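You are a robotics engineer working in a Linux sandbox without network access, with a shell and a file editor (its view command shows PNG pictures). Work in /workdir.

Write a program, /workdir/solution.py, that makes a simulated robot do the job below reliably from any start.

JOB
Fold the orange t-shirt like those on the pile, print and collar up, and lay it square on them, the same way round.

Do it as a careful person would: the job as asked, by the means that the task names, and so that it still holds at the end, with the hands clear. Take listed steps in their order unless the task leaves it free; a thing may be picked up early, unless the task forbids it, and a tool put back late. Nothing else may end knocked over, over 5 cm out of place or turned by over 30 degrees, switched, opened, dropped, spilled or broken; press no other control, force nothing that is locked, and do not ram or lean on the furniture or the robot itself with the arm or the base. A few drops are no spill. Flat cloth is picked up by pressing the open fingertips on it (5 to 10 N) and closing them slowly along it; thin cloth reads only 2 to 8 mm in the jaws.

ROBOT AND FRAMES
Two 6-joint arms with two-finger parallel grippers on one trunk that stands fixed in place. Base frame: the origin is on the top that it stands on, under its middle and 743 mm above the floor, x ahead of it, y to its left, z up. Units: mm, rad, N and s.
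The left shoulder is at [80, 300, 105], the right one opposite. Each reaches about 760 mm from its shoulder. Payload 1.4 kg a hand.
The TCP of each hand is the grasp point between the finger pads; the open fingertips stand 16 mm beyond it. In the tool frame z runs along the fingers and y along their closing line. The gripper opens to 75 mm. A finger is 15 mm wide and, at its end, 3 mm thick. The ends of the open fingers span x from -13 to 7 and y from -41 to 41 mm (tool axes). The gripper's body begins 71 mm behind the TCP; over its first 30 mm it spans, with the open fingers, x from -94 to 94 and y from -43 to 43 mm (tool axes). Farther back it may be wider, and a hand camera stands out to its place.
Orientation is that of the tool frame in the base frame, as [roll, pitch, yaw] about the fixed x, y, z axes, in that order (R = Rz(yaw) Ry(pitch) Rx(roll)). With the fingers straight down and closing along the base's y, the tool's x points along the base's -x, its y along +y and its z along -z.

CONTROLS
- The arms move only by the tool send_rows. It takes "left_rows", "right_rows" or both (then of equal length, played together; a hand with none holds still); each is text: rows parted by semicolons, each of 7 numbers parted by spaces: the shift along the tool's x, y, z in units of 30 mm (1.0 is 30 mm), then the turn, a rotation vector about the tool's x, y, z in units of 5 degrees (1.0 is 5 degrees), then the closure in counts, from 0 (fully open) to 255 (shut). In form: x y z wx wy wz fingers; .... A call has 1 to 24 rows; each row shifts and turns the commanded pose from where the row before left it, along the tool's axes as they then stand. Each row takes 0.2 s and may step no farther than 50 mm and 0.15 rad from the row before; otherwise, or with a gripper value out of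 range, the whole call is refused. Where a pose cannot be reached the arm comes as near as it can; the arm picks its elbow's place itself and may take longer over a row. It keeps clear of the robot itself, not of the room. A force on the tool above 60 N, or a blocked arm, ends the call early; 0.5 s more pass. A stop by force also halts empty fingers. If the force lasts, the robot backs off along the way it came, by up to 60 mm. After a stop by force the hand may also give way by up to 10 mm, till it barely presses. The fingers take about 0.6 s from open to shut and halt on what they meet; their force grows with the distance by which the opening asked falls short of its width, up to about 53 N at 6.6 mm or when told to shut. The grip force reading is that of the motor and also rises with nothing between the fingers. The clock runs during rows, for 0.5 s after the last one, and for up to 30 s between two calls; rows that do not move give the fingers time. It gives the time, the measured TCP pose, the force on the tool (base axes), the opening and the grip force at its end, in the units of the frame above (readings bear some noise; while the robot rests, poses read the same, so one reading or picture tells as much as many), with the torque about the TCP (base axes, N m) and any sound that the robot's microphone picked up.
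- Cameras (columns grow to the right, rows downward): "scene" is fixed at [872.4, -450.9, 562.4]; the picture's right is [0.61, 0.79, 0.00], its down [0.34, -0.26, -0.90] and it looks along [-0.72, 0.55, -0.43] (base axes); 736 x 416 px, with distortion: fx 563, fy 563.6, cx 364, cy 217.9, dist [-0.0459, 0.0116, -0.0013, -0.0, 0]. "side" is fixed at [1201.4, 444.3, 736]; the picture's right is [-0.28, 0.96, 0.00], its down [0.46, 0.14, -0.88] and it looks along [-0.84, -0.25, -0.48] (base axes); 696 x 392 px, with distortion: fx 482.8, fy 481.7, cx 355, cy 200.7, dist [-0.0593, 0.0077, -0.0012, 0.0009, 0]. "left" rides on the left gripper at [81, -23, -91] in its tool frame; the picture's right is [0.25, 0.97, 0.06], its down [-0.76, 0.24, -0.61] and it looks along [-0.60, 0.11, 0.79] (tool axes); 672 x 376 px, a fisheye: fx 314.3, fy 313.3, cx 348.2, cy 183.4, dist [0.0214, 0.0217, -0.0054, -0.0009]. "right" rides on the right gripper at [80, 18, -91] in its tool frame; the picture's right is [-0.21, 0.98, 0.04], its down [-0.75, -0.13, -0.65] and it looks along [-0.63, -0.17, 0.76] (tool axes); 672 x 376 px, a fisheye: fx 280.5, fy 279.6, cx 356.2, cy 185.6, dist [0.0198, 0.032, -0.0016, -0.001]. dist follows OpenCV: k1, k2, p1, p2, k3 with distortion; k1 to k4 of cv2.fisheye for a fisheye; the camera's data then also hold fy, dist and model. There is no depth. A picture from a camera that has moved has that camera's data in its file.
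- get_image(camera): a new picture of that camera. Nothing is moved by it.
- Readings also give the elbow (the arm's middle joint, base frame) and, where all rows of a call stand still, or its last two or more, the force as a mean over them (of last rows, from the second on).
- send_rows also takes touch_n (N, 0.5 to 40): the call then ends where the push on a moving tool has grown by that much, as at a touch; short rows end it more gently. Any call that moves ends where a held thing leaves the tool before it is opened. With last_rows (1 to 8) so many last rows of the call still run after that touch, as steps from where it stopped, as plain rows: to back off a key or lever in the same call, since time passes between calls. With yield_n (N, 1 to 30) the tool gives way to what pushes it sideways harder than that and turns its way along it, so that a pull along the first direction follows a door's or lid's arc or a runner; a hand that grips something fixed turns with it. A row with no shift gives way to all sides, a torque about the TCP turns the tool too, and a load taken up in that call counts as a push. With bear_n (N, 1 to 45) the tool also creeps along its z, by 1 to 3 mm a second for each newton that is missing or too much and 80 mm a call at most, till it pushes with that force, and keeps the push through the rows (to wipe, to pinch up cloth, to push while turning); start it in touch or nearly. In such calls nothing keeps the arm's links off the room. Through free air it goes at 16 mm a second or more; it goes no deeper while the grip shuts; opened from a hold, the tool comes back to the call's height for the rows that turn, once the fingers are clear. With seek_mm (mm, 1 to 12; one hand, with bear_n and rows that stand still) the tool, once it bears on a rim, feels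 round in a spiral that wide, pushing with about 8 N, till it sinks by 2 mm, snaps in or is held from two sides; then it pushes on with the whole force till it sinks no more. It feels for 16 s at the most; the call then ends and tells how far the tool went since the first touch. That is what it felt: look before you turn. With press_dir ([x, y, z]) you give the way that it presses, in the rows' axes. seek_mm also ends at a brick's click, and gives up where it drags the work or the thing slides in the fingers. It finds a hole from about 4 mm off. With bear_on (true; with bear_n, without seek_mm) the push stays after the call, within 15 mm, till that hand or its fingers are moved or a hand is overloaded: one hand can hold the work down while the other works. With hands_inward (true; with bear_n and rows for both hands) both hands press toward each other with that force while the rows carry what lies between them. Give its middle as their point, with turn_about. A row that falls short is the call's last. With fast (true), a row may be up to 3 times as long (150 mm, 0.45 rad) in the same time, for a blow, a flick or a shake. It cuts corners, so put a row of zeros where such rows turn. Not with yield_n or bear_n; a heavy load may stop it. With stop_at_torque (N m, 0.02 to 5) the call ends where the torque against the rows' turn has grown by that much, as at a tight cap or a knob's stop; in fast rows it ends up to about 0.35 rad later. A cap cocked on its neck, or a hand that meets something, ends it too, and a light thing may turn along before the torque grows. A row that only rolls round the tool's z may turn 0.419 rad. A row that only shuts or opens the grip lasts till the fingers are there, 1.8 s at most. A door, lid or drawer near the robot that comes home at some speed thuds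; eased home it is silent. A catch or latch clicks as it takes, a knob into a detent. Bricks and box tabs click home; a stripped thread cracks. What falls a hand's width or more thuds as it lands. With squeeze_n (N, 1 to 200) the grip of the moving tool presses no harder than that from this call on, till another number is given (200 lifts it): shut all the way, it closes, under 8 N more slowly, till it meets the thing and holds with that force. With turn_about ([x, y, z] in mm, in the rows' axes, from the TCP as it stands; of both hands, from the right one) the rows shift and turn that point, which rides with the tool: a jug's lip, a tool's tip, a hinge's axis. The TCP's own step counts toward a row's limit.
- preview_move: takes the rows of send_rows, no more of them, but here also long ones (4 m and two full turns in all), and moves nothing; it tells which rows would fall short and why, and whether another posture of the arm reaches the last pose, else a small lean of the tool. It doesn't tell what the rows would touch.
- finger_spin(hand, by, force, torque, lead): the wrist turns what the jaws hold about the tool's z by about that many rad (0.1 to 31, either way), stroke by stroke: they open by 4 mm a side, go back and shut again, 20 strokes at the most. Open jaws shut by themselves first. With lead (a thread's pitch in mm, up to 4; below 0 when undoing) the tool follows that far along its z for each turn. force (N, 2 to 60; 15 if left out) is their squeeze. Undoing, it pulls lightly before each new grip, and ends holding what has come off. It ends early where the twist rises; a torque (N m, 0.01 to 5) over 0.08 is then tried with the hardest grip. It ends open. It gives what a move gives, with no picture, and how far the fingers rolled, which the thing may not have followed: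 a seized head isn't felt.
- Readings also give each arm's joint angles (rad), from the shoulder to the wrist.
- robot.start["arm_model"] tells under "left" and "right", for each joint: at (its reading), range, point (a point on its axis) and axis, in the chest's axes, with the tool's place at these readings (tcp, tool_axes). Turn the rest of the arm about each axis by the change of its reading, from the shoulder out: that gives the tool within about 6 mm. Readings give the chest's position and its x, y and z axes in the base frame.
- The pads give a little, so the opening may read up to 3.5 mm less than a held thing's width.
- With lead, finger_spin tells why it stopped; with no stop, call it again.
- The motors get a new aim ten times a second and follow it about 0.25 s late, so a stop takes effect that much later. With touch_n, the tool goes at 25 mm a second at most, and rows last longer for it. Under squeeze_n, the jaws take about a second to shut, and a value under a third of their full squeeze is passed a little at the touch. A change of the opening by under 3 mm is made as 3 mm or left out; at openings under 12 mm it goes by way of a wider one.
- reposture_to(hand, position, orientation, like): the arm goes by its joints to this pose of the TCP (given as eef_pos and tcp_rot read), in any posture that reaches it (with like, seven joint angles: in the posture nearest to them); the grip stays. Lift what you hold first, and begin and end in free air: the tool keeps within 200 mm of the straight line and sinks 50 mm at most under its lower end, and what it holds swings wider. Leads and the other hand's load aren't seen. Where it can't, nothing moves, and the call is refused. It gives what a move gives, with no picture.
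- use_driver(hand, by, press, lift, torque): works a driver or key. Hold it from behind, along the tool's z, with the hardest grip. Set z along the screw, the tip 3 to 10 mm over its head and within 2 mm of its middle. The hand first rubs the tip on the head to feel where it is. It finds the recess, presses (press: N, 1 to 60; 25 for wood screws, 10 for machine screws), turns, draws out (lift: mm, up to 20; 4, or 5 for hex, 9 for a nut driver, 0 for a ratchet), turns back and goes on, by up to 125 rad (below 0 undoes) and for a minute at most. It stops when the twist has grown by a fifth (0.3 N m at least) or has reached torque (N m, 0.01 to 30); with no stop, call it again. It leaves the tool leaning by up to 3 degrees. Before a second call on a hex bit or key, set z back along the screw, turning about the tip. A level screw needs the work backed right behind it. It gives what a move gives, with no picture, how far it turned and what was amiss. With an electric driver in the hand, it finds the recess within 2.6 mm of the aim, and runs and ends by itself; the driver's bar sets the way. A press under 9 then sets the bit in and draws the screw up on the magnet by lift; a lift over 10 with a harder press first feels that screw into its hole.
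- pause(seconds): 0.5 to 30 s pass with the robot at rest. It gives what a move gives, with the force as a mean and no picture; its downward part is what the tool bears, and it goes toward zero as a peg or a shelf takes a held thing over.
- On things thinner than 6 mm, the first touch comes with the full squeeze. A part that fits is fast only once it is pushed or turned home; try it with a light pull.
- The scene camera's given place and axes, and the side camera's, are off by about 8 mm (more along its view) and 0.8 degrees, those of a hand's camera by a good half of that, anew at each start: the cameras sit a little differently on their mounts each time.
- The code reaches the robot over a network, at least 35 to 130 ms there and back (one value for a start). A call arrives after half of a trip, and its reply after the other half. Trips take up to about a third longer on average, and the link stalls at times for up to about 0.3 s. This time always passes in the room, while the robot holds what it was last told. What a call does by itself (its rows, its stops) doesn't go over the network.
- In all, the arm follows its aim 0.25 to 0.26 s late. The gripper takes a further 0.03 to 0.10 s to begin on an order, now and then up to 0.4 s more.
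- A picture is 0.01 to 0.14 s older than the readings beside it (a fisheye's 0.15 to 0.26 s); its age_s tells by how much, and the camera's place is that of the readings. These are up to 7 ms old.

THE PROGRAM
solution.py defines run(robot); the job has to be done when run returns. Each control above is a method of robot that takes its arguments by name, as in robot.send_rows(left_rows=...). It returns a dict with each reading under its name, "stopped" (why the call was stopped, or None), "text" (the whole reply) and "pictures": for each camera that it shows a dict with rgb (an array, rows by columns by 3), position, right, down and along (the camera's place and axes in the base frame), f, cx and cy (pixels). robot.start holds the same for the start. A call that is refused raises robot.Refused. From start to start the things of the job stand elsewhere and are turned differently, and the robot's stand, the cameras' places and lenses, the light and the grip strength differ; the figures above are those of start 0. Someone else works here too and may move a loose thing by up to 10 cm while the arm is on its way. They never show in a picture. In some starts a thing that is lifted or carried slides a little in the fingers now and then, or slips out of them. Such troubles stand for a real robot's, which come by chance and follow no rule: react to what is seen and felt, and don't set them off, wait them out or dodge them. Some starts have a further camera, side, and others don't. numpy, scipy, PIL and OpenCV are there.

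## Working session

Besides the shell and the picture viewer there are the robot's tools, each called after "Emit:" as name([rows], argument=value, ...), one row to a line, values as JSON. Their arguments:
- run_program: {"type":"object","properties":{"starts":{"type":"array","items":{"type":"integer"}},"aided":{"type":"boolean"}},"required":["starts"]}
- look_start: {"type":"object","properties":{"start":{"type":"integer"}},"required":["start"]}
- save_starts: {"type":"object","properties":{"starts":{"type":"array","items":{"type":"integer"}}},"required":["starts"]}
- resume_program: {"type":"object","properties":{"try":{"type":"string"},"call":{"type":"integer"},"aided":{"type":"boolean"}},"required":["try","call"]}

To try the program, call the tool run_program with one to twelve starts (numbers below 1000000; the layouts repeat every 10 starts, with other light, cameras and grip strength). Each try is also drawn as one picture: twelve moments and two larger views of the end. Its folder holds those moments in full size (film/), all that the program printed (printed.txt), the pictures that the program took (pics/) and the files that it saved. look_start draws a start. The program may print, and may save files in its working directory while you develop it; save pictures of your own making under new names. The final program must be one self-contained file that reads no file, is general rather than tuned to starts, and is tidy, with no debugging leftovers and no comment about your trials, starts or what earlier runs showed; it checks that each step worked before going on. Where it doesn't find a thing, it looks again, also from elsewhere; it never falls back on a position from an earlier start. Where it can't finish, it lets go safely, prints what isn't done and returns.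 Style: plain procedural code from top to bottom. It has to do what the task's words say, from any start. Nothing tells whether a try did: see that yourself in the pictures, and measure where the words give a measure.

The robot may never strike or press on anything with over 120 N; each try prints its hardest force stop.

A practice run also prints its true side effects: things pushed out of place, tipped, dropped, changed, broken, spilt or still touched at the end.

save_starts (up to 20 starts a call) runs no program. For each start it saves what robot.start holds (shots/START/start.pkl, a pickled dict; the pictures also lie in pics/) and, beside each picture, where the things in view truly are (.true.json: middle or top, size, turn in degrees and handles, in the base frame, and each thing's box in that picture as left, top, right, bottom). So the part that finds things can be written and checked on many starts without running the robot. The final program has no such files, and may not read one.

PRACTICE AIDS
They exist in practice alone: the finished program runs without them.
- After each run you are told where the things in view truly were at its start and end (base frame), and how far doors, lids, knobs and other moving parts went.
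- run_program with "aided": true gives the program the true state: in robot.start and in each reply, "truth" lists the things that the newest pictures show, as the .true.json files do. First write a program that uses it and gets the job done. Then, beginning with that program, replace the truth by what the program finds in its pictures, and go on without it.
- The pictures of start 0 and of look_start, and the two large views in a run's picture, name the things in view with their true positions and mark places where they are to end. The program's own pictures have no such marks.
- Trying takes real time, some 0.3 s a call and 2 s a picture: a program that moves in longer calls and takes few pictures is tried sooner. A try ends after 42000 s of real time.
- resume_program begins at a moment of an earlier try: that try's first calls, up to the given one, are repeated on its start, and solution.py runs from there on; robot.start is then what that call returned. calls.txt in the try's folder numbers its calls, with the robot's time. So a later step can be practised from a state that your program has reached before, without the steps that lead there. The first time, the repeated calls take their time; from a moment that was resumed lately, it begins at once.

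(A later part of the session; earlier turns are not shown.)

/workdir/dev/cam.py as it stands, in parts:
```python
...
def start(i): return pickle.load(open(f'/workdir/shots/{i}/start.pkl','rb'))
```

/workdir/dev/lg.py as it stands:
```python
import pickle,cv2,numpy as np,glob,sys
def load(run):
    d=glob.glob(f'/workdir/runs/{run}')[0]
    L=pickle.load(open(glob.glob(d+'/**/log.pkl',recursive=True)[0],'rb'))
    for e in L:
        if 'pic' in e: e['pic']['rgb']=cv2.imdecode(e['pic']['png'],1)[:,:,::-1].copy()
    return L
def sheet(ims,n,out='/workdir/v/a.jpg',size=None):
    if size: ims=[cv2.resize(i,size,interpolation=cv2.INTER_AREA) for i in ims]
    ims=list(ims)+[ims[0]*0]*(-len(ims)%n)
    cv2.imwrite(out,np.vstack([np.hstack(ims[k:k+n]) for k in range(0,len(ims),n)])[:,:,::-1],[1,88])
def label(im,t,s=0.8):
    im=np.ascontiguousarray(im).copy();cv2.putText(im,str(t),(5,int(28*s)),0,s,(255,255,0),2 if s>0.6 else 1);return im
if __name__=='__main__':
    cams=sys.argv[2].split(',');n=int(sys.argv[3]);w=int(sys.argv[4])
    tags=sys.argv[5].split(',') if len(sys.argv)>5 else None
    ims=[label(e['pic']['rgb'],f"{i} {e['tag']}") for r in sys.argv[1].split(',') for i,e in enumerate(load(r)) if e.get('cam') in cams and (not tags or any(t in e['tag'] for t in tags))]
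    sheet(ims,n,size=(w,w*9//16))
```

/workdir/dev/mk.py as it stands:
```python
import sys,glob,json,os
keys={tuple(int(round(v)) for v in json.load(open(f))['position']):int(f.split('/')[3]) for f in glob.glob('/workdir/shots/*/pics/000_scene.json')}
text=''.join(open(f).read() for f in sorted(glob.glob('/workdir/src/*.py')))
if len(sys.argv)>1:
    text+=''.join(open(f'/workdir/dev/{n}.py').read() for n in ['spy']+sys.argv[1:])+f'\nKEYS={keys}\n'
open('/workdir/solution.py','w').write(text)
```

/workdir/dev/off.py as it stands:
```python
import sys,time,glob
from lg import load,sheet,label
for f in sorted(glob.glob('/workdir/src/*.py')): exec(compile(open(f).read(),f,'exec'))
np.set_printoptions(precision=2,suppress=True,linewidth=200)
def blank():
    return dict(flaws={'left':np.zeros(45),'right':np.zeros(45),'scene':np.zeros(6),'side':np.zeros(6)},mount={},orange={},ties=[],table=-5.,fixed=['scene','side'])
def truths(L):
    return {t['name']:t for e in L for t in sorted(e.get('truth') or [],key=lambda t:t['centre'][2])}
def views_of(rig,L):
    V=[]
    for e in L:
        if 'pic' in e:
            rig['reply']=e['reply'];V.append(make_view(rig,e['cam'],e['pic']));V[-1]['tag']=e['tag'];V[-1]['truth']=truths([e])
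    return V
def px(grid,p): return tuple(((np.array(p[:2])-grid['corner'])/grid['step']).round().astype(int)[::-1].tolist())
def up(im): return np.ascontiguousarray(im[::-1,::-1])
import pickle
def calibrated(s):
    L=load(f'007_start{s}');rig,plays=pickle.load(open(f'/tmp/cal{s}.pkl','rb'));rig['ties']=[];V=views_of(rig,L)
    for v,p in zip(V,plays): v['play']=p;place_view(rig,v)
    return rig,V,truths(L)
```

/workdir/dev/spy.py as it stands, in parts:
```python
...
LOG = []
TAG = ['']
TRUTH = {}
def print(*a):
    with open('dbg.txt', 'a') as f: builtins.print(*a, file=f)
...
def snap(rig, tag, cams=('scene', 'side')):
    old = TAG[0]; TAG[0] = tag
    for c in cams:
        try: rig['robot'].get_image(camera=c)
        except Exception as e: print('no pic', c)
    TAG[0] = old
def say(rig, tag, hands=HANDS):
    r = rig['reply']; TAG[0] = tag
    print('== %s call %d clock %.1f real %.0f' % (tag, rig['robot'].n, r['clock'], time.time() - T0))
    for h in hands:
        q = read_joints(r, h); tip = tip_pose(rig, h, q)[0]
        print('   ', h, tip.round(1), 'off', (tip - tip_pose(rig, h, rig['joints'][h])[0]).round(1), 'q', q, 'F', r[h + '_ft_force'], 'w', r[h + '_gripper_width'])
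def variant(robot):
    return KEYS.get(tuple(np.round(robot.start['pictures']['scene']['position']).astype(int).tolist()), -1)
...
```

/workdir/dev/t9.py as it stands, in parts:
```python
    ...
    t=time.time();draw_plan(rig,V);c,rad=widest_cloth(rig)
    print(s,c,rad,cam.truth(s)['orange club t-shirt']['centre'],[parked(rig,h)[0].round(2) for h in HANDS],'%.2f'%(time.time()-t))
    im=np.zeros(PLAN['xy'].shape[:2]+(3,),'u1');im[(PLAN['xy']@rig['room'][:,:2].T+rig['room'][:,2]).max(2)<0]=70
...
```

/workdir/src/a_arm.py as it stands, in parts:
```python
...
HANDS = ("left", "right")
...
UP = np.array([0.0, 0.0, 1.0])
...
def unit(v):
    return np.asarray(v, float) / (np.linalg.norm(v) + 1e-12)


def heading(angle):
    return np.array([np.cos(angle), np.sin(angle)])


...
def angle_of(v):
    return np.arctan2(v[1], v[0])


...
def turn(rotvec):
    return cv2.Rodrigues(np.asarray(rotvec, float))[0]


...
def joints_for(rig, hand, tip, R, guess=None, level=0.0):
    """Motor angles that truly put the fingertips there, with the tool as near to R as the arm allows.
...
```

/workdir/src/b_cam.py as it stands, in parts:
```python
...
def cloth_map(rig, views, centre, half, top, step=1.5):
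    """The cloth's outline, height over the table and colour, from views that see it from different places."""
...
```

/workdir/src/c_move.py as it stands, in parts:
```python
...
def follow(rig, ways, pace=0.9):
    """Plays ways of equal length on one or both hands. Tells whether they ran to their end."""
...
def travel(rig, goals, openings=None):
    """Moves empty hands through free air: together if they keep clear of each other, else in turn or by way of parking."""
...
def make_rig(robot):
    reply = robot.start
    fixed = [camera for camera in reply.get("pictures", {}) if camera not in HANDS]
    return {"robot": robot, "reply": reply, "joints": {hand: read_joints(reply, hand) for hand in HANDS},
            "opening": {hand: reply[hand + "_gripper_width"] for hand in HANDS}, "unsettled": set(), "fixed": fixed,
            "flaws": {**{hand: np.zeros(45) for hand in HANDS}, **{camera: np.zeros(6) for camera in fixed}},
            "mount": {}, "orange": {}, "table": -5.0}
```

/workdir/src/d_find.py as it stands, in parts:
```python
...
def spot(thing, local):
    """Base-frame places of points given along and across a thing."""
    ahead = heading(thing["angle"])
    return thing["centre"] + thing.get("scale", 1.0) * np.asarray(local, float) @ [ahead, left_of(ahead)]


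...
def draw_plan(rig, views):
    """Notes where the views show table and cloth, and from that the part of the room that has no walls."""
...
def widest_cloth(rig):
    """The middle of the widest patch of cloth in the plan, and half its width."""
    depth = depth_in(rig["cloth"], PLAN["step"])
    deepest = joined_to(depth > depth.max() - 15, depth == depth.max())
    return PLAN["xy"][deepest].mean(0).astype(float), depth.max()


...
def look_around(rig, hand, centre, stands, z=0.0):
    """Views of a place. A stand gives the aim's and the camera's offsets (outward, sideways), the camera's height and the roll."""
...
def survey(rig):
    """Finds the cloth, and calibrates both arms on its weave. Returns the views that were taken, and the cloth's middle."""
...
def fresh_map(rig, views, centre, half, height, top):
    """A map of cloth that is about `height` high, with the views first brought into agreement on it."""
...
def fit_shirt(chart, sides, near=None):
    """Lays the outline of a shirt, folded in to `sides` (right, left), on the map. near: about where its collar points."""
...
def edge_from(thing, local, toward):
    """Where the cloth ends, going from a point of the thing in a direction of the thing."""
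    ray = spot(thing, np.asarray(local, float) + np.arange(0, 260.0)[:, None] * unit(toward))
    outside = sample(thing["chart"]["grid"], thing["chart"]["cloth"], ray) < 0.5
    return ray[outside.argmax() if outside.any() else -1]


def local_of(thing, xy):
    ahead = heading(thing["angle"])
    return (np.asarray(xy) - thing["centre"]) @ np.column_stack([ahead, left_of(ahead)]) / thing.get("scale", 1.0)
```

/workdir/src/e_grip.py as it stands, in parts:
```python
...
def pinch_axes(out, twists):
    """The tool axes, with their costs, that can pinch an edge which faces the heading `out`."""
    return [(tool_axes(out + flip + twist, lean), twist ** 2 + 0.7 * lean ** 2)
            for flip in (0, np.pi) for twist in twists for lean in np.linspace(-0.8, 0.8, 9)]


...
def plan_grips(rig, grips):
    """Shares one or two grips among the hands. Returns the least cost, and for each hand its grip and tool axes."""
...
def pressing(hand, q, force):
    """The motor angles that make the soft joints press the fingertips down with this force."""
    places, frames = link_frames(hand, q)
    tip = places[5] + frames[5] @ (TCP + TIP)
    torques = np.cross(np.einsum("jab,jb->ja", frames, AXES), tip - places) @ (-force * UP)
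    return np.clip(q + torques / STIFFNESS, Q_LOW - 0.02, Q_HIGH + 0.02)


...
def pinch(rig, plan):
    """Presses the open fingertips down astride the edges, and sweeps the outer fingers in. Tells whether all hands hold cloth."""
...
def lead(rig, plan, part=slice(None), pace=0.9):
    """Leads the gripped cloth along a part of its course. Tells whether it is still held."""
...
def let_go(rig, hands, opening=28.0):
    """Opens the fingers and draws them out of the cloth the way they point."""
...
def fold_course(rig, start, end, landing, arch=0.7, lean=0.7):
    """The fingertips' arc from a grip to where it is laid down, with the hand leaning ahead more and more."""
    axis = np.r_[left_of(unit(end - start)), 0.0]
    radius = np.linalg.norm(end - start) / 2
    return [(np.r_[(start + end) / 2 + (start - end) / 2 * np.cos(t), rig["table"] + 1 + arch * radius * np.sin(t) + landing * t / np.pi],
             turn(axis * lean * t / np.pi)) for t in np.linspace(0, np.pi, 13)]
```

View /workdir/v/a.jpg

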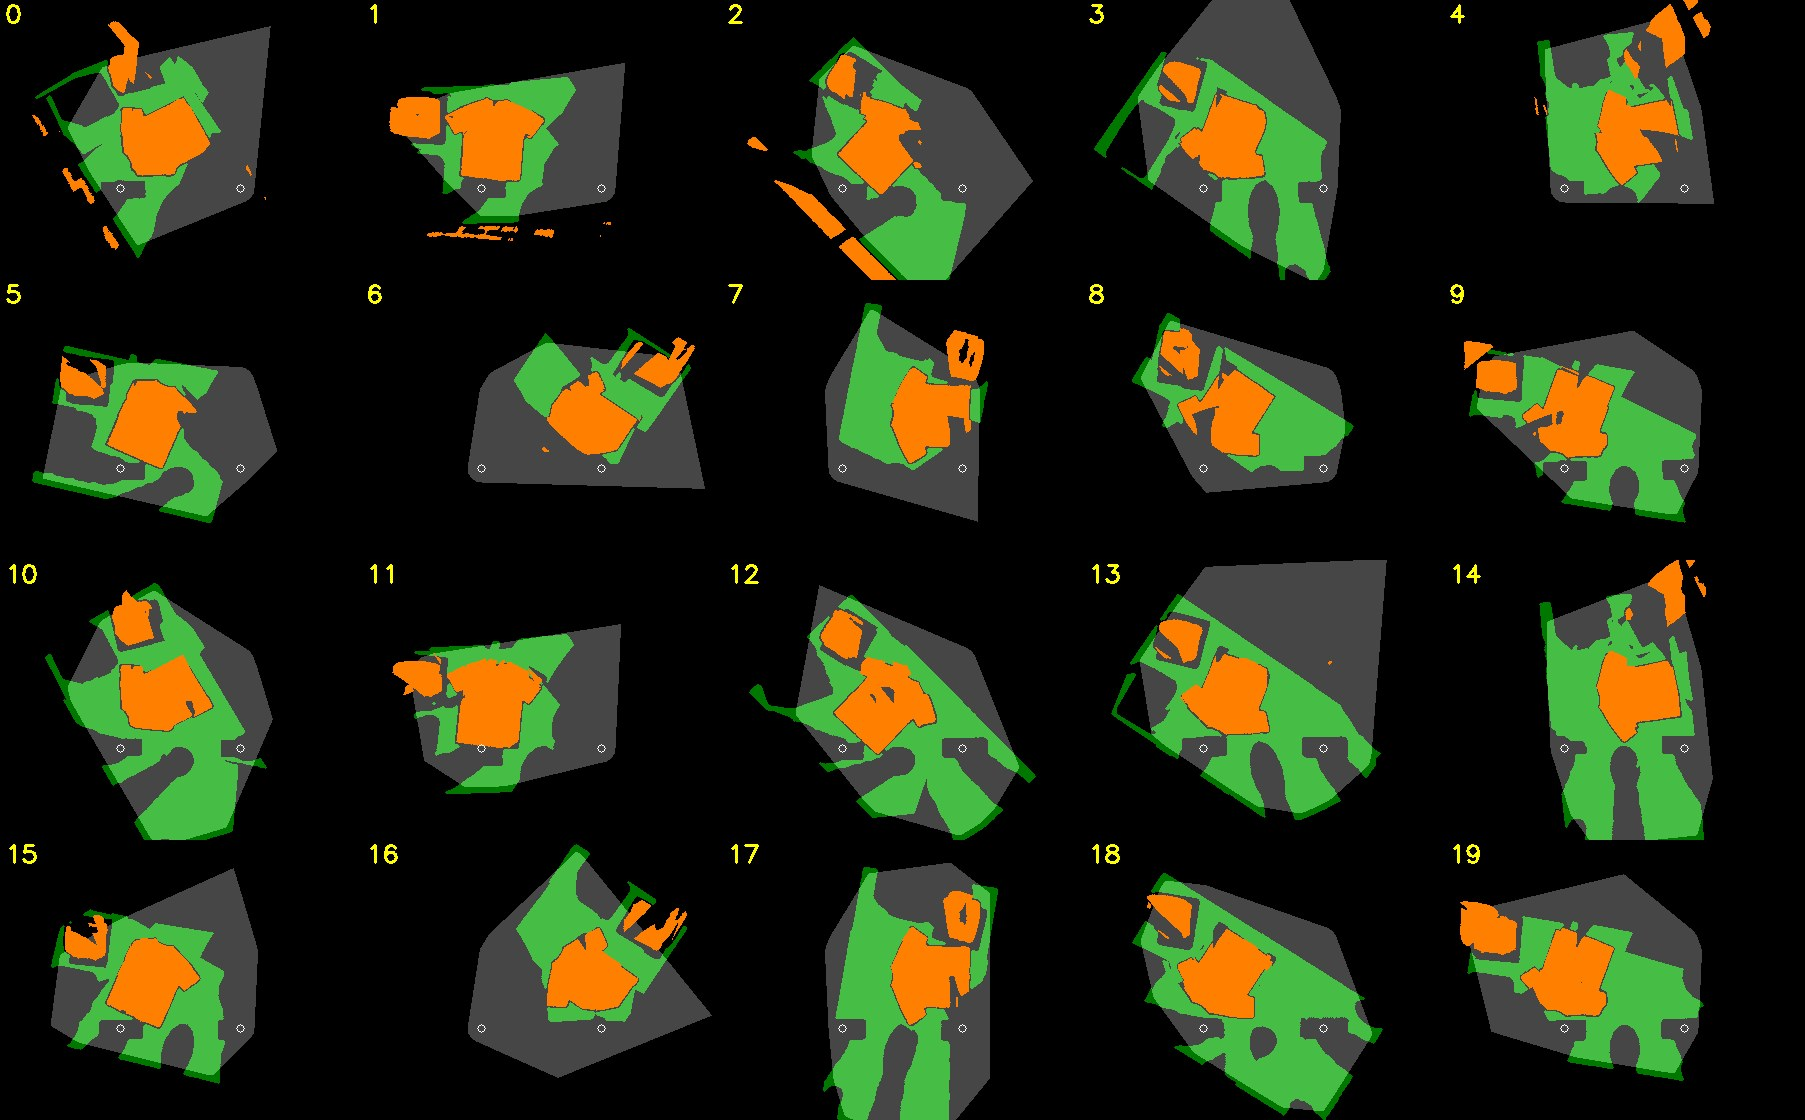

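```bash
cd /workdir/dev && cat >> spy.py <<'EOF'
def keep_map(chart, tag, lines=()):
    LOG.append(dict(tag=tag, map=dict(corner=chart['grid']['corner'], step=chart['grid']['step'], cloth=np.packbits(chart['cloth']), height=chart['height'].astype('u1'),
        rgb=cv2.imencode('.jpg', chart['rgb'].astype('u1'), [1, 92])[1]), lines=[np.array(l) for l in lines], things=dict(TRUTH)))
def checkpoint(rig, tag, **more):
    import copy
    st = {k: copy.deepcopy(v) for k, v in rig.items() if k not in ('robot', 'reply')}
    LOG.append(dict(tag=tag, call=rig['robot'].n, state=st, more=more)); print('CHECKPOINT', tag, rig['robot'].n)
EOF
cat > maps.py <<'EOF'
import sys,cv2,numpy as np
from lg import load,sheet,label
def draw(e,name,w,top=60,half=None):
    m=e['map'];rgb=cv2.imdecode(m['rgb'],1);n=len(rgb);cloth=np.unpackbits(m['cloth'])[:n*n].reshape(n,n)
    for l in e['lines']:
        p=((l.reshape(-1,2)-m['corner'])/m['step'])[:,::-1].round().astype('i4')
        if len(p)==1: cv2.circle(rgb,tuple(p[0].tolist()),3,(0,255,255),-1)
        else: cv2.polylines(rgb,[p],True,(0,255,255),1)
    hm=(cv2.applyColorMap(np.clip(m['height']*255./top,0,255).astype('u1'),cv2.COLORMAP_TURBO)[:,:,::-1]*cloth[...,None]).astype('u1')
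    k=max(0,int(n/2-half/m['step'])) if half else 0
    f=lambda i:cv2.resize(np.ascontiguousarray(i[::-1,::-1][k:n-k,k:n-k]),(w,w),interpolation=cv2.INTER_AREA)
    return label(f(rgb),name+' '+e['tag'],.55),f(hm)
if __name__=='__main__':
    run,starts=sys.argv[1].split(':');n=int(sys.argv[2]);w=int(sys.argv[3]);tags=sys.argv[4].split(',') if len(sys.argv)>4 and sys.argv[4] else None
    o=dict(a.split('=') for a in sys.argv[5:]);ims=[]
    for s in starts.split(','):
        for e in load(f'{run}_start{s}'):
            if 'map' in e and (not tags or any(t in e['tag'] for t in tags)):
                a,b=draw(e,s,w,float(o.get('top',60)),float(o.get('half',0)));ims.append(np.vstack([a,b]) if o.get('h','1')=='1' else a)
    sheet(ims,n,o.get('out','/workdir/v/a.jpg'))
EOF
cat > e2.py <<'EOF'

def chart_of(rig, centre, half, height, top):
    views = [v for h in HANDS for v in look_around(rig, h, centre, WIDE_STANDS if half > 200 else NEAR_STANDS[::2])]
    return fresh_map(rig, views, centre, half, height, top)

def see(rig, shirt, sides, tag, height=8):
    TAG[0] = tag
    chart = chart_of(rig, shirt['centre'], 290, height, 50)
    s = fit_shirt(chart, sides, shirt)
    keep_map(chart, tag, [spot(s, np.c_[SHIRT[:, 0], np.clip(SHIRT[:, 1], *sides)])])
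    print('shirt', tag, s['centre'], np.degrees(s['angle']), s['covered'], 'edges', [[int(local_of(s, edge_from(s, (v, 0), (0, d)))[1]) for v in (-180, -100, 0, 80, 160)] for d in (-1, 1)])
    say(rig, tag, []); return s

def edge_grip(rig, shirt, local, toward, twists=(-.6, -.3, 0, .3, .6), bite=BITE, opening=40):
    out = unit(spot(shirt, toward) - shirt['centre'])
    at = edge_from(shirt, local, toward) - bite * out
    return {'at': at, 'out': out, 'opening': opening, 'axes': pinch_axes(angle_of(out), twists), 'strict': 0.3}

def do(rig, grips, tag):
    t = time.time(); cost, plan = plan_grips(rig, grips)
    print('plan', tag, cost, '%.1f s' % (time.time() - t), {h: (g['at'], g['R'][:, 1], g['R'][:, 2]) for h, g in plan.items()})
    print('pinch', pinch(rig, plan)); say(rig, tag + ' shut', plan); snap(rig, tag + ' shut', list(plan))
    print('lead', lead(rig, plan, slice(0, 7))); snap(rig, tag + ' mid', ['scene', 'side', *plan])
    print('lead', lead(rig, plan, slice(7, None))); say(rig, tag + ' over', plan); snap(rig, tag + ' over', ['scene', 'side', *plan])
    let_go(rig, plan)

def drag_course(rig, at, pivot, shift, angle, lift=12):
    return [(np.r_[pivot + t * np.array(shift) + turn(UP * angle * t)[:2, :2] @ (at - pivot), rig['table'] + 1 + lift * min(1, 6 * t, 6.4 - 6 * t)], turn(UP * angle * t)) for t in np.linspace(0, 1, 13)]

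def main(rig):
    V = variant(rig['robot']) // 10
    views, centre = survey(rig); rig['relief'] = np.zeros(PLAN['xy'].shape[:2]); say(rig, 'surveyed', [])
    chart = cloth_map(rig, [views[i] for i in (0, 1, 8, 9, 14, 15)], centre, 290, 40)
    shirt = fit_shirt(chart, (-300, 300)); keep_map(chart, 'flat', [spot(shirt, SHIRT)])
    print('V', V, 'table', rig['table'], shirt['centre'], shirt['angle'], shirt['scale'], shirt['covered'])
    if V == 0:
        for shift, angle in (((0, 70), 0), ((0, 0), 0.4)):
            grips = []
            for v in (110, -110):
                at = spot(shirt, (v, 0))
                grips.append({'at': at, 'out': heading(0), 'opening': 60, 'axes': pinch_axes(0, np.linspace(-1.5, 1.5, 7)), 'strict': 2, 'course': drag_course(rig, at, shirt['centre'], shift, angle, 0)})
            cost, plan = plan_grips(rig, grips)
            J = lambda h, k, z: joints_for(rig, h, plan[h]['course'][k][0] + z * UP, plan[h]['course'][k][1] @ plan[h]['R'], level=300)
            travel(rig, {h: J(h, 0, 60) for h in plan}, {h: 60 for h in plan})
            follow(rig, {h: [(J(h, 0, z), 60) for z in (30, 10, 3)] + [(pressing(h, J(h, k, 0), 4), 60) for k in (0, *range(13))] + [(J(h, 12, z), 60) for z in (3, 20, 60)] for h in plan})
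            shirt = see(rig, shirt, (-300, 300), 'slid')
        return
    if V == 1:
        for specs, shift, angle in (([((85, 200), (-.53, .85)), ((85, -200), (-.53, -.85))], (0, 100), 0.2), ([((-150, 125), (-1, 0)), ((-150, -125), (-1, 0))], (10, -70), 0.4)):
            grips = [edge_grip(rig, shirt, *s) for s in specs]
            for g in grips: g['course'] = drag_course(rig, g['at'], shirt['centre'], shift, angle)
            do(rig, grips, 'drag'); shirt = see(rig, shirt, (-300, 300), 'dragged')
        return
    lean, line, arch, bite = {2: (.7, 88, .7, 22), 3: (.35, 88, .7, 22), 4: (1.0, 88, .7, 22), 5: (.7, 88, .5, 15), 6: (.7, 92, .85, 22), 7: (.7, 88, .7, 28)}[V]
    sides = [-300, 300]
    for n, d in enumerate((1, -1)):
        grips = [edge_grip(rig, shirt, (95, 195 * d), (-.53, .85 * d), bite=bite), edge_grip(rig, shirt, (-178, 100 * d), (0, d), bite=bite)]
        for g, landing in zip(grips, (18 + 10 * n, 18)):
            v, u = local_of(shirt, g['at'])
            g['course'] = fold_course(rig, g['at'], spot(shirt, (v, 2 * line * d - u)), landing, arch, lean)
        do(rig, grips, 'side%d' % n); sides[(d + 1) // 2] = 83 * d
        shirt = see(rig, shirt, sides, 'side%d' % n, 12 + 6 * n)
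    checkpoint(rig, 'strip', shirt={k: v for k, v in shirt.items() if k != 'chart'})
    if V <= 5:
        if V in (2, 3): grips = [edge_grip(rig, shirt, (-150, 58 * d), (-1, 0), bite=27, opening=50) for d in (1, -1)]
        else: grips = [edge_grip(rig, shirt, (-178, 0), (0, d), bite=27, opening=50) for d in (1, -1)]
    elif V == 6: grips = [edge_grip(rig, shirt, (-150, 0), (-1, 0), bite=27, opening=50)]
    else: grips = [edge_grip(rig, shirt, (-150, 0), (-1, 0), bite=45, opening=65)]
    for g in grips:
        v, u = local_of(shirt, g['at'])
        g['course'] = fold_course(rig, g['at'], spot(shirt, (-v - 25, u)), 35, .75, .7)
    do(rig, grips, 'half')
    TAG[0] = 'packet'; keep_map(chart_of(rig, spot(shirt, (100, 0)), 190, 35, 75), 'packet'); snap(rig, 'packet')
    checkpoint(rig, 'packet', shirt={k: v for k, v in shirt.items() if k != 'chart'})
EOF
python3 mk.py e2 && cat > t10.py <<'EOF'
from off import *
exec(open('e2.py').read())
class Rb: pass
import cam
for s in (14,10,13,15,19,12,17):
    rig0,V,T=calibrated(s);r=Rb();r.start=cam.start(s);rig={**make_rig(r),**rig0};draw_plan(rig,V);c,_=widest_cloth(rig);rig['relief']=np.zeros(PLAN['xy'].shape[:2])
    t=time.time();chart=fresh_map(rig,[V[i] for i in (10,11,17,18)],c,290,8,40);t1=time.time();shirt=fit_shirt(chart,(-300,300))
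    print(s,'%.1f %.1f'%(t1-t,time.time()-t1),spot(shirt,[188,0])-T['orange club t-shirt']['neck'][:2],shirt['scale'],shirt['covered'])
    for d in (1,-1):
        grips = [edge_grip(rig, shirt, (95, 195 * d), (-.53, .85 * d)), edge_grip(rig, shirt, (-178, 100 * d), (0, d))]
        for g in grips:
            v,u=local_of(shirt,g['at']);g['course']=fold_course(rig,g['at'],spot(shirt,(v,176*d-u)),18)
        t=time.time();cost,plan=plan_grips(rig,grips);print('  ',d,'%.2f %.1fs'%(cost,time.time()-t),plan and {h:(g['at'],g['R'][:,2]) for h,g in plan.items()})
    for sp in (1,2):
        grips=[]
        for d in (1,-1):
            at=spot(shirt,(-175,57*d));out=unit(spot(shirt,(-1,0) if sp==1 else (0,d))-shirt['centre'])
            grips.append(dict(at=at,out=out,axes=pinch_axes(angle_of(out),(-.6,-.3,0,.3,.6)),strict=.3,course=fold_course(rig,at,spot(shirt,(150,57*d)),35,.75)))
        t=time.time();cost,plan=plan_grips(rig,grips);print('   half',sp,'%.2f %.1fs'%(cost,time.time()-t),plan and {h:(g['at'],g['R'][:,2]) for h,g in plan.items()})
EOF
python3 t10.py
```

```text
14 1.0 0.2 [-5.47  5.66] 1.0075561979555583 0.9901036996938067
   1 0.08 2.6s {'left': (array([104.76,  -3.49]), array([ 0.13, -0.15, -0.98])), 'right': (array([ 218.4 , -257.44]), array([ 0.,  0., -1.]))}
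   -1 0.20 1.9s {'left': (array([518.88,  53.51]), array([-0.05, -0.39, -0.92])), 'right': (array([ 476.29, -222.29]), array([ 0.,  0., -1.]))}
   half 1 5.88 1.2s {'left': (array([ 291.03, -244.49]), array([ 0.64, -0.32, -0.7 ])), 'right': (array([ 404.84, -228.98]), array([ 0.42,  0.38, -0.83]))}
   half 2 5.83 2.2s {'left': (array([ 291.03, -244.49]), array([ 0.38, -0.42, -0.83])), 'right': (array([ 404.84, -228.98]), array([-0.05,  0.39, -0.92]))}
10 1.0 0.2 [-0.27  2.84] 0.9918398508431856 0.9097406682510835
   1 0.11 3.1s {'left': (array([ 99.85, 109.51]), array([ 0.,  0., -1.])), 'right': (array([ 268.51, -121.44]), array([-0.09,  0.18, -0.98]))}
   -1 0.12 1.8s {'left': (array([445.59, 265.71]), array([ 0.,  0., -1.])), 'right': (array([497.78,  -4.17]), array([-0.03,  0.2 , -0.98]))}
   half 1 6.95 2.7s {'right': (array([332.34, -85.45]), array([ 0.,  0., -1.])), 'left': (array([433.  , -33.96]), array([-0.27, -0.5 , -0.83]))}
   half 2 5.78 2.8s {'right': (array([332.34, -85.45]), array([-0.26,  0.5 , -0.83])), 'left': (array([433.  , -33.96]), array([-0.07, -0.56, -0.83]))}
13 1.0 0.2 [13.81  0.34] 0.9852619365721115 0.9768730853004197
   1 0.53 2.7s {'left': (array([175.83,   6.48]), array([ 0.2 ,  0.03, -0.98])), 'right': (array([457.52,   3.08]), array([ 0.56, -0.05, -0.83]))}
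   -1 inf 1.2s None
   half 1 0.49 2.4s {'right': (array([471.34,  43.93]), array([ 0.05,  0.56, -0.83])), 'left': (array([514.54, 147.61]), array([-0.15, -0.36, -0.92]))}
   half 2 13.44 1.1s {'right': (array([471.34,  43.93]), array([ 0.36, -0.15, -0.92])), 'left': (array([514.54, 147.61]), array([ 0.15, -0.13, -0.98]))}
15 1.0 0.2 [-3.02  1.08] 0.9967058976195332 0.921152348819102
   1 inf 1.2s None
   -1 2.39 3.3s {'right': (array([309.25, -60.11]), array([-0.17,  0.54, -0.83])), 'left': (array([ 94.57, 113.19]), array([ 0.38,  0.08, -0.92]))}
   half 1 0.63 1.9s {'left': (array([170.02, 283.56]), array([-0.04, -0.39, -0.92])), 'right': (array([125.68, 178.95]), array([ 0.15,  0.36, -0.92]))}
   half 2 3.64 2.0s {'left': (array([170.02, 283.56]), array([ 0.,  0., -1.])), 'right': (array([125.68, 178.95]), array([-0.43,  0.36, -0.83]))}
19 1.0 0.2 [2.   2.47] 0.9871767068033676 0.9734437062814159
   1 1.10 2.4s {'left': (array([171.12, 125.84]), array([ 0.,  0., -1.])), 'right': (array([448.9 ,  76.86]), array([ 0.56, -0.03, -0.83]))}
   -1 inf 1.4s None
   half 1 9.58 2.1s {'right': (array([471.43, 146.12]), array([ 0.04,  0.72, -0.7 ])), 'left': (array([510.55, 251.64]), array([ 0.09, -0.38, -0.92]))}
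   half 2 29.18 1.0s {'right': (array([471.43, 146.12]), array([ 0.55,  0.14, -0.83])), 'left': (array([510.55, 251.64]), array([ 0.19, -0.07, -0.98]))}
12 0.9 0.2 [ 0.08 -4.06] 1.0001908191091138 0.9888036598789213
   1 15.80 1.2s {'left': (array([497.29, 169.83]), array([ 0.38, -0.08, -0.92])), 'right': (array([250.94, 299.08]), array([-0.15,  0.7 , -0.7 ]))}
   -1 0.77 2.7s {'right': (array([ 210.37, -126.05]), array([-0.1 ,  0.38, -0.92])), 'left': (array([ 73.63, 114.34]), array([-0.19,  0.34, -0.92]))}
   half 1 0.79 2.3s {'left': (array([204.62, 246.48]), array([-0.17, -0.35, -0.92])), 'right': (array([125.66, 164.22]), array([ 0.27,  0.28, -0.92]))}
   half 2 1.12 2.2s {'left': (array([204.62, 246.48]), array([ 0.12, -0.55, -0.83])), 'right': (array([125.66, 164.22]), array([-0.35,  0.17, -0.92]))}
17 0.9 0.2 [1.56 2.36] 1.0086448946330746 0.9899409984615645
   1 0.15 2.1s {'left': (array([114.2 , -49.15]), array([ 0.1 , -0.17, -0.98])), 'right': (array([ 191.8 , -316.93]), array([ 0.,  0., -1.]))}
   -1 2.29 1.4s {'left': (array([534.41, -52.48]), array([ 0.03, -0.72, -0.7 ])), 'right': (array([ 454.42, -318.68]), array([ 0.,  0., -1.]))}
   half 1 inf 1.0s None
   half 2 7.49 1.9s {'left': (array([ 264.63, -314.38]), array([ 0.4 , -0.59, -0.7 ])), 'right': (array([ 379.61, -315.15]), array([ 0.  ,  0.39, -0.92]))}
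```

```bash
cd /workdir/dev && python3 - <<'EOF'
s=open('e2.py').read()
a=s.index("            grips = []\n            for v in (110");b=s.index("            shirt = see(rig, shirt, (-300, 300), 'slid')")
body=''.join(l[8:]+'\n' for l in s[a:b].splitlines())
s=s[:a]+"            slide(rig, shirt, shift, angle)\n"+s[b:]
s=s.replace("def main(rig):","def slide(rig, shirt, shift, angle):\n"+body+"\ndef main(rig):")
s=s.replace("    if V <= 5:\n","    if V in (3, 5):\n        slide(rig, shirt, (0, 50), -1.0); shirt['angle'] -= 1.0; shirt['centre'] = shirt['centre'] + [0, 50]; shirt = see(rig, shirt, sides, 'turned', 18)\n    if V <= 5:\n")
s=s.replace("bite=27, opening=50) for d in (1, -1)]\n        else","bite=27, opening=50) for d in (1, -1)]\n        else").replace("if V in (2, 3): grips","if V in (2, 3, 5): grips")
open('e2.py','w').write(s)
EOF
python3 mk.py e2 && python3 -c "import runpy;runpy.run_path('/workdir/solution.py')"
```

```text
(no output)
```

Emit:
run_program(starts=[4,14,24,34,44,54,64,74], aided=true)

```text
start 4: the program ran to its end; ended at 110 s after 86 calls; force stops 0; side effects: none; picture: runs/008_start4/film.png
truly, at the start (base frame, mm): orange club t-shirt middle [327.0, -59.0, -1.0], its own corners (two of the hem, then the upper outer ends) [[504.0, -242.0, -1.0], [205.0, -282.0, -1.0], [86.0, 11.0, 0.0], [542.0, 72.0, 0.0]], the middle of its top edge [304.0, 120.0, -1.0], 100% lying open; shirt basket middle [671.0, 164.0, 30.0], turned 9.0 degrees; folded club t-shirt middle [671.0, -139.0, 38.0]; folded club t-shirt middle [666.0, -138.0, 19.0]; shirt board middle [667.0, -137.0, 3.0], turned 31.0 degrees
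truly, at the end (base frame, mm): orange club t-shirt middle [325.0, 4.0, -1.0], its own corners (two of the hem, then the upper outer ends) [[537.0, -120.0, -1.0], [282.0, -245.0, 0.0], [76.0, -5.0, 1.0], [487.0, 194.0, 1.0]], the middle of its top edge [245.0, 165.0, -1.0], 100% lying open; shirt basket middle [671.0, 164.0, 30.0], turned 9.0 degrees

start 14: the program ran to its end; ended at 106 s after 104 calls; force stops 0; side effects: none; picture: runs/008_start14/film.png
truly, at the start (base frame, mm): orange club t-shirt middle [327.0, -59.0, -1.0], its own corners (two of the hem, then the upper outer ends) [[504.0, -242.0, -1.0], [205.0, -282.0, -1.0], [86.0, 11.0, 0.0], [542.0, 72.0, 0.0]], the middle of its top edge [304.0, 120.0, -1.0], 100% lying open; shirt basket middle [671.0, 164.0, 30.0], turned 9.0 degrees; folded club t-shirt middle [671.0, -139.0, 38.0]; folded club t-shirt middle [666.0, -138.0, 19.0]; shirt board middle [667.0, -137.0, 3.0], turned 31.0 degrees
truly, at the end (base frame, mm): orange club t-shirt middle [325.0, -62.0, -1.0], its own corners (two of the hem, then the upper outer ends) [[502.0, -242.0, -1.0], [211.0, -287.0, -1.0], [84.0, 2.0, -1.0], [536.0, 74.0, -1.0]], the middle of its top edge [296.0, 115.0, -1.0], 100% lying open; folded club t-shirt middle [671.0, -139.0, 38.0]; folded club t-shirt middle [666.0, -138.0, 19.0]; shirt board middle [667.0, -137.0, 3.0], turned 31.0 degrees; shirt basket middle [671.0, 164.0, 30.0], turned 9.0 degrees
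^^^^^^^^^
  File "solution.py", line 610, in look
    raise Unfinished("the %s arm is blocked" % hand)
<run_path>.Unfinished: the left arm is blocked

start 24: the program ran to its end; ended at 160 s after 144 calls; force stops 0; side effects: none; picture: runs/008_start24/film.png
truly, at the start (base frame, mm): orange club t-shirt middle [327.0, -59.0, -1.0], its own corners (two of the hem, then the upper outer ends) [[504.0, -242.0, -1.0], [205.0, -282.0, -1.0], [86.0, 11.0, 0.0], [542.0, 72.0, 0.0]], the middle of its top edge [304.0, 120.0, -1.0], 100% lying open; shirt basket middle [671.0, 164.0, 30.0], turned 9.0 degrees; folded club t-shirt middle [671.0, -139.0, 38.0]; folded club t-shirt middle [666.0, -138.0, 19.0]; shirt board middle [667.0, -137.0, 3.0], turned 31.0 degrees
truly, at the end (base frame, mm): orange club t-shirt middle [314.0, 2.0, 13.0], its own corners (two of the hem, then the upper outer ends) [[318.0, 104.0, 0.0], [291.0, 94.0, 2.0], [357.0, 24.0, 13.0], [233.0, 13.0, 8.0]], the middle of its top edge [303.0, 99.0, -1.0], 24% lying open; shirt basket middle [671.0, 164.0, 30.0], turned 9.0 degrees

start 34: the program ran to its end; ended at 145 s after 127 calls; force stops 0; side effects: none; picture: runs/008_start34/film.png
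truly, at the start (base frame, mm): orange club t-shirt middle [327.0, -59.0, -1.0], its own corners (two of the hem, then the upper outer ends) [[504.0, -242.0, -1.0], [205.0, -282.0, -1.0], [86.0, 11.0, 0.0], [542.0, 72.0, 0.0]], the middle of its top edge [304.0, 120.0, -1.0], 100% lying open; shirt basket middle [671.0, 164.0, 30.0], turned 9.0 degrees; folded club t-shirt middle [671.0, -139.0, 38.0]; folded club t-shirt middle [666.0, -138.0, 19.0]; shirt board middle [667.0, -137.0, 3.0], turned 31.0 degrees
truly, at the end (base frame, mm): orange club t-shirt middle [330.0, -19.0, 5.0], its own corners (two of the hem, then the upper outer ends) [[200.0, -164.0, 12.0], [178.0, -144.0, 13.0], [410.0, 15.0, 10.0], [335.0, 112.0, 10.0]], the middle of its top edge [460.0, 103.0, -1.0], 46% lying open; shirt basket middle [671.0, 164.0, 30.0], turned 9.0 degrees
e "solution.py", line 561, in travel
    raise Unfinished("the arms are in each other's way")
<run_path>.Unfinished: the arms are in each other's way

start 44: the program ran to its end; ended at 144 s after 144 calls; force stops 0; side effects: none; picture: runs/008_start44/film.png
truly, at the start (base frame, mm): orange club t-shirt middle [327.0, -59.0, -1.0], its own corners (two of the hem, then the upper outer ends) [[504.0, -242.0, -1.0], [205.0, -282.0, -1.0], [86.0, 11.0, 0.0], [542.0, 72.0, 0.0]], the middle of its top edge [304.0, 120.0, -1.0], 100% lying open; shirt basket middle [671.0, 164.0, 30.0], turned 9.0 degrees; folded club t-shirt middle [671.0, -139.0, 38.0]; folded club t-shirt middle [666.0, -138.0, 19.0]; shirt board middle [667.0, -137.0, 3.0], turned 31.0 degrees
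truly, at the end (base frame, mm): orange club t-shirt middle [332.0, -62.0, 5.0], its own corners (two of the hem, then the upper outer ends) [[361.0, -255.0, 12.0], [336.0, -269.0, 9.0], [369.0, 33.0, 21.0], [270.0, 35.0, 19.0]], the middle of its top edge [313.0, 116.0, -1.0], 51% lying open; shirt basket middle [671.0, 164.0, 30.0], turned 9.0 degrees; folded club t-shirt middle [671.0, -139.0, 38.0]; folded club t-shirt middle [666.0, -138.0, 19.0]; shirt board middle [667.0, -137.0, 3.0], turned 31.0 degrees

start 54: the program ran to its end; ended at 145 s after 128 calls; force stops 0; side effects: none; picture: runs/008_start54/film.png
truly, at the start (base frame, mm): orange club t-shirt middle [327.0, -59.0, -1.0], its own corners (two of the hem, then the upper outer ends) [[504.0, -242.0, -1.0], [205.0, -282.0, -1.0], [86.0, 11.0, 0.0], [542.0, 72.0, 0.0]], the middle of its top edge [304.0, 120.0, -1.0], 100% lying open; shirt basket middle [671.0, 164.0, 30.0], turned 9.0 degrees; folded club t-shirt middle [671.0, -139.0, 38.0]; folded club t-shirt middle [666.0, -138.0, 19.0]; shirt board middle [667.0, -137.0, 3.0], turned 31.0 degrees
truly, at the end (base frame, mm): orange club t-shirt middle [321.0, -25.0, 5.0], its own corners (two of the hem, then the upper outer ends) [[187.0, -174.0, 15.0], [152.0, -142.0, 5.0], [416.0, 14.0, 8.0], [345.0, 91.0, 25.0]], the middle of its top edge [449.0, 100.0, -1.0], 49% lying open; shirt basket middle [671.0, 164.0, 30.0], turned 9.0 degrees
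e "solution.py", line 561, in travel
    raise Unfinished("the arms are in each other's way")
<run_path>.Unfinished: the arms are in each other's way

start 64: the program ran to its end; ended at 139 s after 139 calls; force stops 0; side effects: none; picture: runs/008_start64/film.png
truly, at the start (base frame, mm): orange club t-shirt middle [327.0, -59.0, -1.0], its own corners (two of the hem, then the upper outer ends) [[504.0, -242.0, -1.0], [205.0, -282.0, -1.0], [86.0, 11.0, 0.0], [542.0, 72.0, 0.0]], the middle of its top edge [304.0, 120.0, -1.0], 100% lying open; shirt basket middle [671.0, 164.0, 30.0], turned 9.0 degrees; folded club t-shirt middle [671.0, -139.0, 38.0]; folded club t-shirt middle [666.0, -138.0, 19.0]; shirt board middle [667.0, -137.0, 3.0], turned 31.0 degrees
truly, at the end (base frame, mm): orange club t-shirt middle [319.0, -15.0, 15.0], its own corners (two of the hem, then the upper outer ends) [[405.0, -44.0, -2.0], [288.0, 76.0, 10.0], [349.0, 29.0, 23.0], [323.0, 5.0, 24.0]], the middle of its top edge [303.0, 102.0, -1.0], 24% lying open; shirt basket middle [671.0, 164.0, 30.0], turned 9.0 degrees; folded club t-shirt middle [671.0, -139.0, 38.0]; folded club t-shirt middle [666.0, -138.0, 19.0]; shirt board middle [667.0, -137.0, 3.0], turned 31.0 degrees

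start 74: the program ran to its end; ended at 153 s after 138 calls; force stops 0; side effects: none; picture: runs/008_start74/film.png
truly, at the start (base frame, mm): orange club t-shirt middle [327.0, -59.0, -1.0], its own corners (two of the hem, then the upper outer ends) [[504.0, -242.0, -1.0], [205.0, -282.0, -1.0], [86.0, 11.0, 0.0], [542.0, 72.0, 0.0]], the middle of its top edge [304.0, 120.0, -1.0], 100% lying open; shirt basket middle [671.0, 164.0, 30.0], turned 9.0 degrees; folded club t-shirt middle [671.0, -139.0, 38.0]; folded club t-shirt middle [666.0, -138.0, 19.0]; shirt board middle [667.0, -137.0, 3.0], turned 31.0 degrees
truly, at the end (base frame, mm): orange club t-shirt middle [318.0, 6.0, 11.0], its own corners (two of the hem, then the upper outer ends) [[320.0, 106.0, 2.0], [287.0, 99.0, 2.0], [364.0, 22.0, 9.0], [320.0, 28.0, 15.0]], the middle of its top edge [306.0, 104.0, -1.0], 24% lying open; shirt basket middle [671.0, 164.0, 30.0], turned 9.0 degrees; folded club t-shirt middle [671.0, -139.0, 38.0]; folded club t-shirt middle [666.0, -138.0, 19.0]; shirt board middle [667.0, -137.0, 3.0], turned 31.0 degrees
```

```bash
cd /workdir/dev; grep -h -E "^(V|shirt|NOTE|pinch F|lead F)" ../runs/008_start{4,14,24,34,44,54,64,74}/dbg.txt | cut -c1-260; grep -v -E "^(V|shirt|NOTE|lead|pinch)" ../runs/008_start24/dbg.txt | cut -c1-170; python3 maps.py 008:4,14,24,34 6 300 slid,dragged,side,turned,packet; python3 maps.py 008:44,54,64,74 6 300 side,turned,packet out=../v/b.jpg
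```

```text
V 0 table -1.449391343771607 [323.47 -63.62] 1.7086799676003013 1.0033764399804888 0.9889408471857186
shirt slid [322.99   0.2 ] 97.68748536436458 0.9821712721361964 edges [[-148, -150, -150, -231, -129], [148, 150, 150, 228, 133]]
shirt slid [323.36   0.11] 116.28244705376717 0.9690765658083464 edges [[-137, -142, -148, -227, -132], [148, 149, 150, 226, 133]]
V 1 table -1.7156000655037926 [323.76 -62.12] 1.7062894831972104 1.008685376524941 0.9908807904442866
NOTE 60 send_rows None ["right hand out of reach, approached as far as the arm can: row 2 (row 2: the arm would meet the robot's body; short by 9.0 mm and 0.0 rad)"]
pinch False
NOTE 63 send_rows None ["right hand out of reach, approached as far as the arm can: row 1 (row 1: the arm would meet the robot's body; short by 26.0 mm and 0.0 rad)"]
lead False
lead False
shirt dragged [320.54 -62.39] 98.78307819783426 0.9824727297288169 edges [[-150, -150, -150, -227, -134], [150, 150, 151, 227, 129]]
NOTE 89 send_rows None ['left hand out of reach, approached as far as the arm can: row 5 (row 5: joint 4, 6 at its end (1 is at the shoulder); short by 43.0 mm and 0.087 rad)']
pinch False
lead False
lead False
NOTE 102 send_rows None ['left hand out of reach, approached as far as the arm can: row 6 (row 6: the arm would meet the other arm; short by 19.0 mm and 0.0 rad)', 'right hand out of reach, approached as far as the arm can: row 6 (row 6: the arm would meet the
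NOTE 103 send_rows None ['left hand out of reach, approached as far as the arm can: row 1 (row 1: the arm would meet the other arm; short by 49.0 mm and 0.07 rad)']
NOTE 104 send_rows None ['left hand out of reach, approached as far as the arm can: row 1 (row 1: the arm would meet the other arm; short by 50.0 mm and 0.087 rad)']
V 2 table -3.125575775585602 [324.11 -63.95] 1.7049938232865423 1.00933161855494 0.9879662043893901
NOTE 60 send_rows None ["left hand out of reach, approached as far as the arm can: row 6 (row 6: the arm would meet the robot's body; short by 5.0 mm and 0.017 rad)"]
pinch False
shirt side0 [317.42 -69.69] 95.98429066560838 0.9312429505977893 edges [[-150, -150, -150, -229, -137], [74, 71, 67, 65, 65]]
shirt side1 [324.77 -74.39] 96.48982272875706 0.8150787187839305 edges [[-63, -65, -63, -61, -64], [73, 73, 71, 75, 65]]
NOTE 123 send_rows None ['right hand out of reach, approached as far as the arm can: row 9 (row 9: the arm would meet the other arm; short by 11.0 mm and 0.017 rad)']
lead False
NOTE 128 send_rows None ['left hand out of reach, approached as far as the arm can: row 5 (row 5: the arm would meet the other arm; short by 10.0 mm and 0.07 rad)']
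V 3 table -1.914440056961401 [324.31 -62.95] 1.70482326909429 1.0145545226202641 0.989622090598148
shirt side0 [318.97 -68.08] 98.55137693949072 0.9354004591961838 edges [[-150, -150, -150, -228, -135], [78, 73, 69, 66, 63]]
shirt side1 [324.65 -73.61] 98.1229468009731 0.8306546716533576 edges [[-77, -72, -64, -59, -62], [73, 71, 69, 91, 63]]
shirt turned [318.75 -21.14] 42.90090722519349 0.8206514393837006 edges [[-86, -81, -69, -61, -64], [66, 64, 65, 88, 63]]
V 4 table -2.537737751949047 [323.13 -63.59] 1.7094785362076543 1.0026328021220698 0.989116878235465
NOTE 60 send_rows None ["left hand out of reach, approached as far as the arm can: row 4 (row 4: the arm would meet the robot's body; short by 12.0 mm and 0.017 rad)"]
pinch False
lead False
lead False
shirt side0 [321.41 -64.42] 98.23750287807745 0.9767808579198757 edges [[-149, -150, -151, -228, -134], [83, 81, 79, 78, 76]]
shirt side1 [329.84 -66.96] 97.10753006982286 0.9213755854100434 edges [[-71, -74, -77, -78, -81], [80, 81, 80, 78, 75]]
NOTE 115 send_rows None ['left hand out of reach, approached as far as the arm can: row 8 (row 8: the arm would meet the other arm; short by 11.0 mm and 0.035 rad)']
pinch False
NOTE 118 send_rows None ['left hand out of reach, approached as far as the arm can: row 1 (row 1: the arm would meet the other arm; short by 42.0 mm and 0.07 rad)', 'right hand out of reach, approached as far as the arm can: row 1 (row 1: the arm would meet th
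lead False
NOTE 123 send_rows None ['right hand out of reach, approached as far as the arm can: row 1 (row 1: the arm would meet the other arm; short by 19.0 mm and 0.035 rad)']
lead False
NOTE 128 send_rows None ["left hand out of reach, approached as far as the arm can: row 6 (row 6: the arm can't take that pose from this posture; short by 19.0 mm and 0.035 rad)"]
V 5 table -3.5430149633321086 [322.87 -62.59] 1.707355038012822 1.004456474203248 0.9901561728289933
NOTE 60 send_rows None ["left hand out of reach, approached as far as the arm can: row 6 (row 6: the arm would meet the robot's body; short by 7.0 mm and 0.017 rad)"]
pinch False
lead False
lead False
shirt side0 [317.37 -65.62] 96.88550582957903 0.9701621720116618 edges [[-150, -151, -150, -230, -134], [80, 80, 78, 76, 75]]
shirt side1 [319.54 -70.77] 96.15494651540199 0.8842509954689002 edges [[-74, -74, -71, -68, -69], [75, 77, 78, 76, 74]]
shirt turned [312.61 -28.38] 45.31157461084174 0.8765075765385012 edges [[-77, -76, -72, -69, -70], [74, 73, 76, 74, 74]]
V 6 table -0.3585080461428775 [324.47 -62.67] 1.7049355421779973 1.0074319996183503 0.9908106000237364
NOTE 60 send_rows None ["left hand out of reach, approached as far as the arm can: row 6 (row 6: the arm would meet the robot's body; short by 3.0 mm and 0.017 rad)"]
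pinch False
shirt side0 [311.22 -71.28] 96.3973850866998 0.9318145862996361 edges [[-150, -150, -151, -229, -135], [80, 69, 68, 67, 64]]
shirt side1 [325.59 -74.92] 96.96571652868023 0.7835415535035307 edges [[-59, -57, -54, -53, -57], [81, 78, 77, 73, 66]]
V 7 table -0.9213805814669052 [321.98 -64.81] 1.7073111691539395 1.0068677733822513 0.9926736813476347
shirt side0 [317.46 -68.76] 97.2256304862207 0.9540414918943431 edges [[-151, -151, -150, -229, -133], [76, 73, 73, 75, 74]]
shirt side1 [322.29 -72.76] 97.10786016206501 0.8396200534942734 edges [[-82, -73, -65, -62, -63], [69, 71, 73, 74, 71]]
== surveyed call 58 clock 61.0 real 59
plan side0 0.06979568920876898 10.8 s {'left': (array([104.42,  -5.05]), array([ 0.77,  0.64, -0.  ]), array([ 0.13, -0.15, -0.98])), 'right': (array([ 218.92, -259.44]),
== side0 shut call 60 clock 73.4 real 88
    left [ 89.8 -15.2   3.8] off [0. 0. 0.] q [-1.47  0.19  2.01  0.7  -0.08 -0.64] F [-0.7, -1.0, 9.0] w 39.8
    right [ 200.2 -261.3    2.1] off [-10.8   3.4  11.5] q [-0.01 -0.43  2.6   0.95  0.    1.36] F [-2.0, -0.2, 13.7] w 39.8
== side0 over call 68 clock 78.7 real 145
    left [347.9  34.7   6.9] off [ 3.6  7.3 -9. ] q [-0.56  0.95  0.95  1.46  0.5   0.24] F [0.4, -1.7, -0.1] w 2.2
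    right [ 286.2 -251.    15.9] off [-15.1  -2.7   0.1] q [0.06 0.49 1.77 1.45 0.03 1.45] F [-0.6, 0.2, 0.3] w 3.0
== side0 call 86 clock 96.5 real 191
plan side1 0.12077798456457356 1.8 s {'left': (array([516.96,  39.47]), array([ 0.73, -0.68, -0.  ]), array([ 0.14,  0.14, -0.98])), 'right': (array([ 466.85, -234.67]), 
== side1 shut call 88 clock 105.1 real 221
    left [515.5  35.3  -1.2] off [15.5 -6.9 32.4] q [-0.67  1.11  0.58  1.35 -0.17  1.6 ] F [0.7, -2.0, 6.3] w 3.7
    right [ 454.7 -236.8   -0.4] off [-1.1  4.  21.2] q [ 0.06  0.54  1.58  0.99 -0.    1.47] F [1.1, 0.4, 8.9] w 4.6
== side1 over call 96 clock 110.1 real 289
    left [276.3  13.4  28.4] off [ 0.1 -0.8  2.6] q [-1.39  0.51  1.86  0.8  -0.82  0.78] F [0.2, -0.1, -0.3] w 3.6
    right [ 363.5 -245.7   15.3] off [-18.6  -2.2  -0.6] q [ 0.02 -0.31  2.74  0.01 -0.05  1.44] F [0.4, -0.2, 0.7] w 2.8
== side1 call 113 clock 125.6 real 330
CHECKPOINT strip 113
plan half 5.390901441967494 1.1 s {'left': (array([ 286.48, -255.76]), array([0.47, 0.88, 0.  ]), array([ 0.63, -0.34, -0.7 ])), 'right': (array([ 402.81, -242.53]), arra
== half shut call 115 clock 134.9 real 365
    left [ 284.8 -262.3    5.8] off [ 12.9 -39.8  58.6] q [-1.32  0.92  1.03  0.48 -0.53 -0.71] F [-0.2, -1.7, 9.3] w 4.3
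    right [ 390.2 -251.8    5.9] off [10.  -4.6 25.6] q [ 0.11  0.12  2.14  0.51 -0.2  -0.62] F [-0.7, -1.6, 13.1] w 3.4
== half over call 123 clock 140.7 real 416
    left [251.3  67.3  36. ] off [ 1.6 -1.3  2.9] q [-0.82 -0.54  2.85 -0.2   0.   -0.64] F [0.0, 0.1, 0.1] w 3.8
    right [347.8  75.3  48.3] off [0. 0. 0.] q [1.1  0.99 0.68 1.37 0.54 0.14] F [-0.2, 0.1, 0.8] w 3.0
CHECKPOINT packet 144
```

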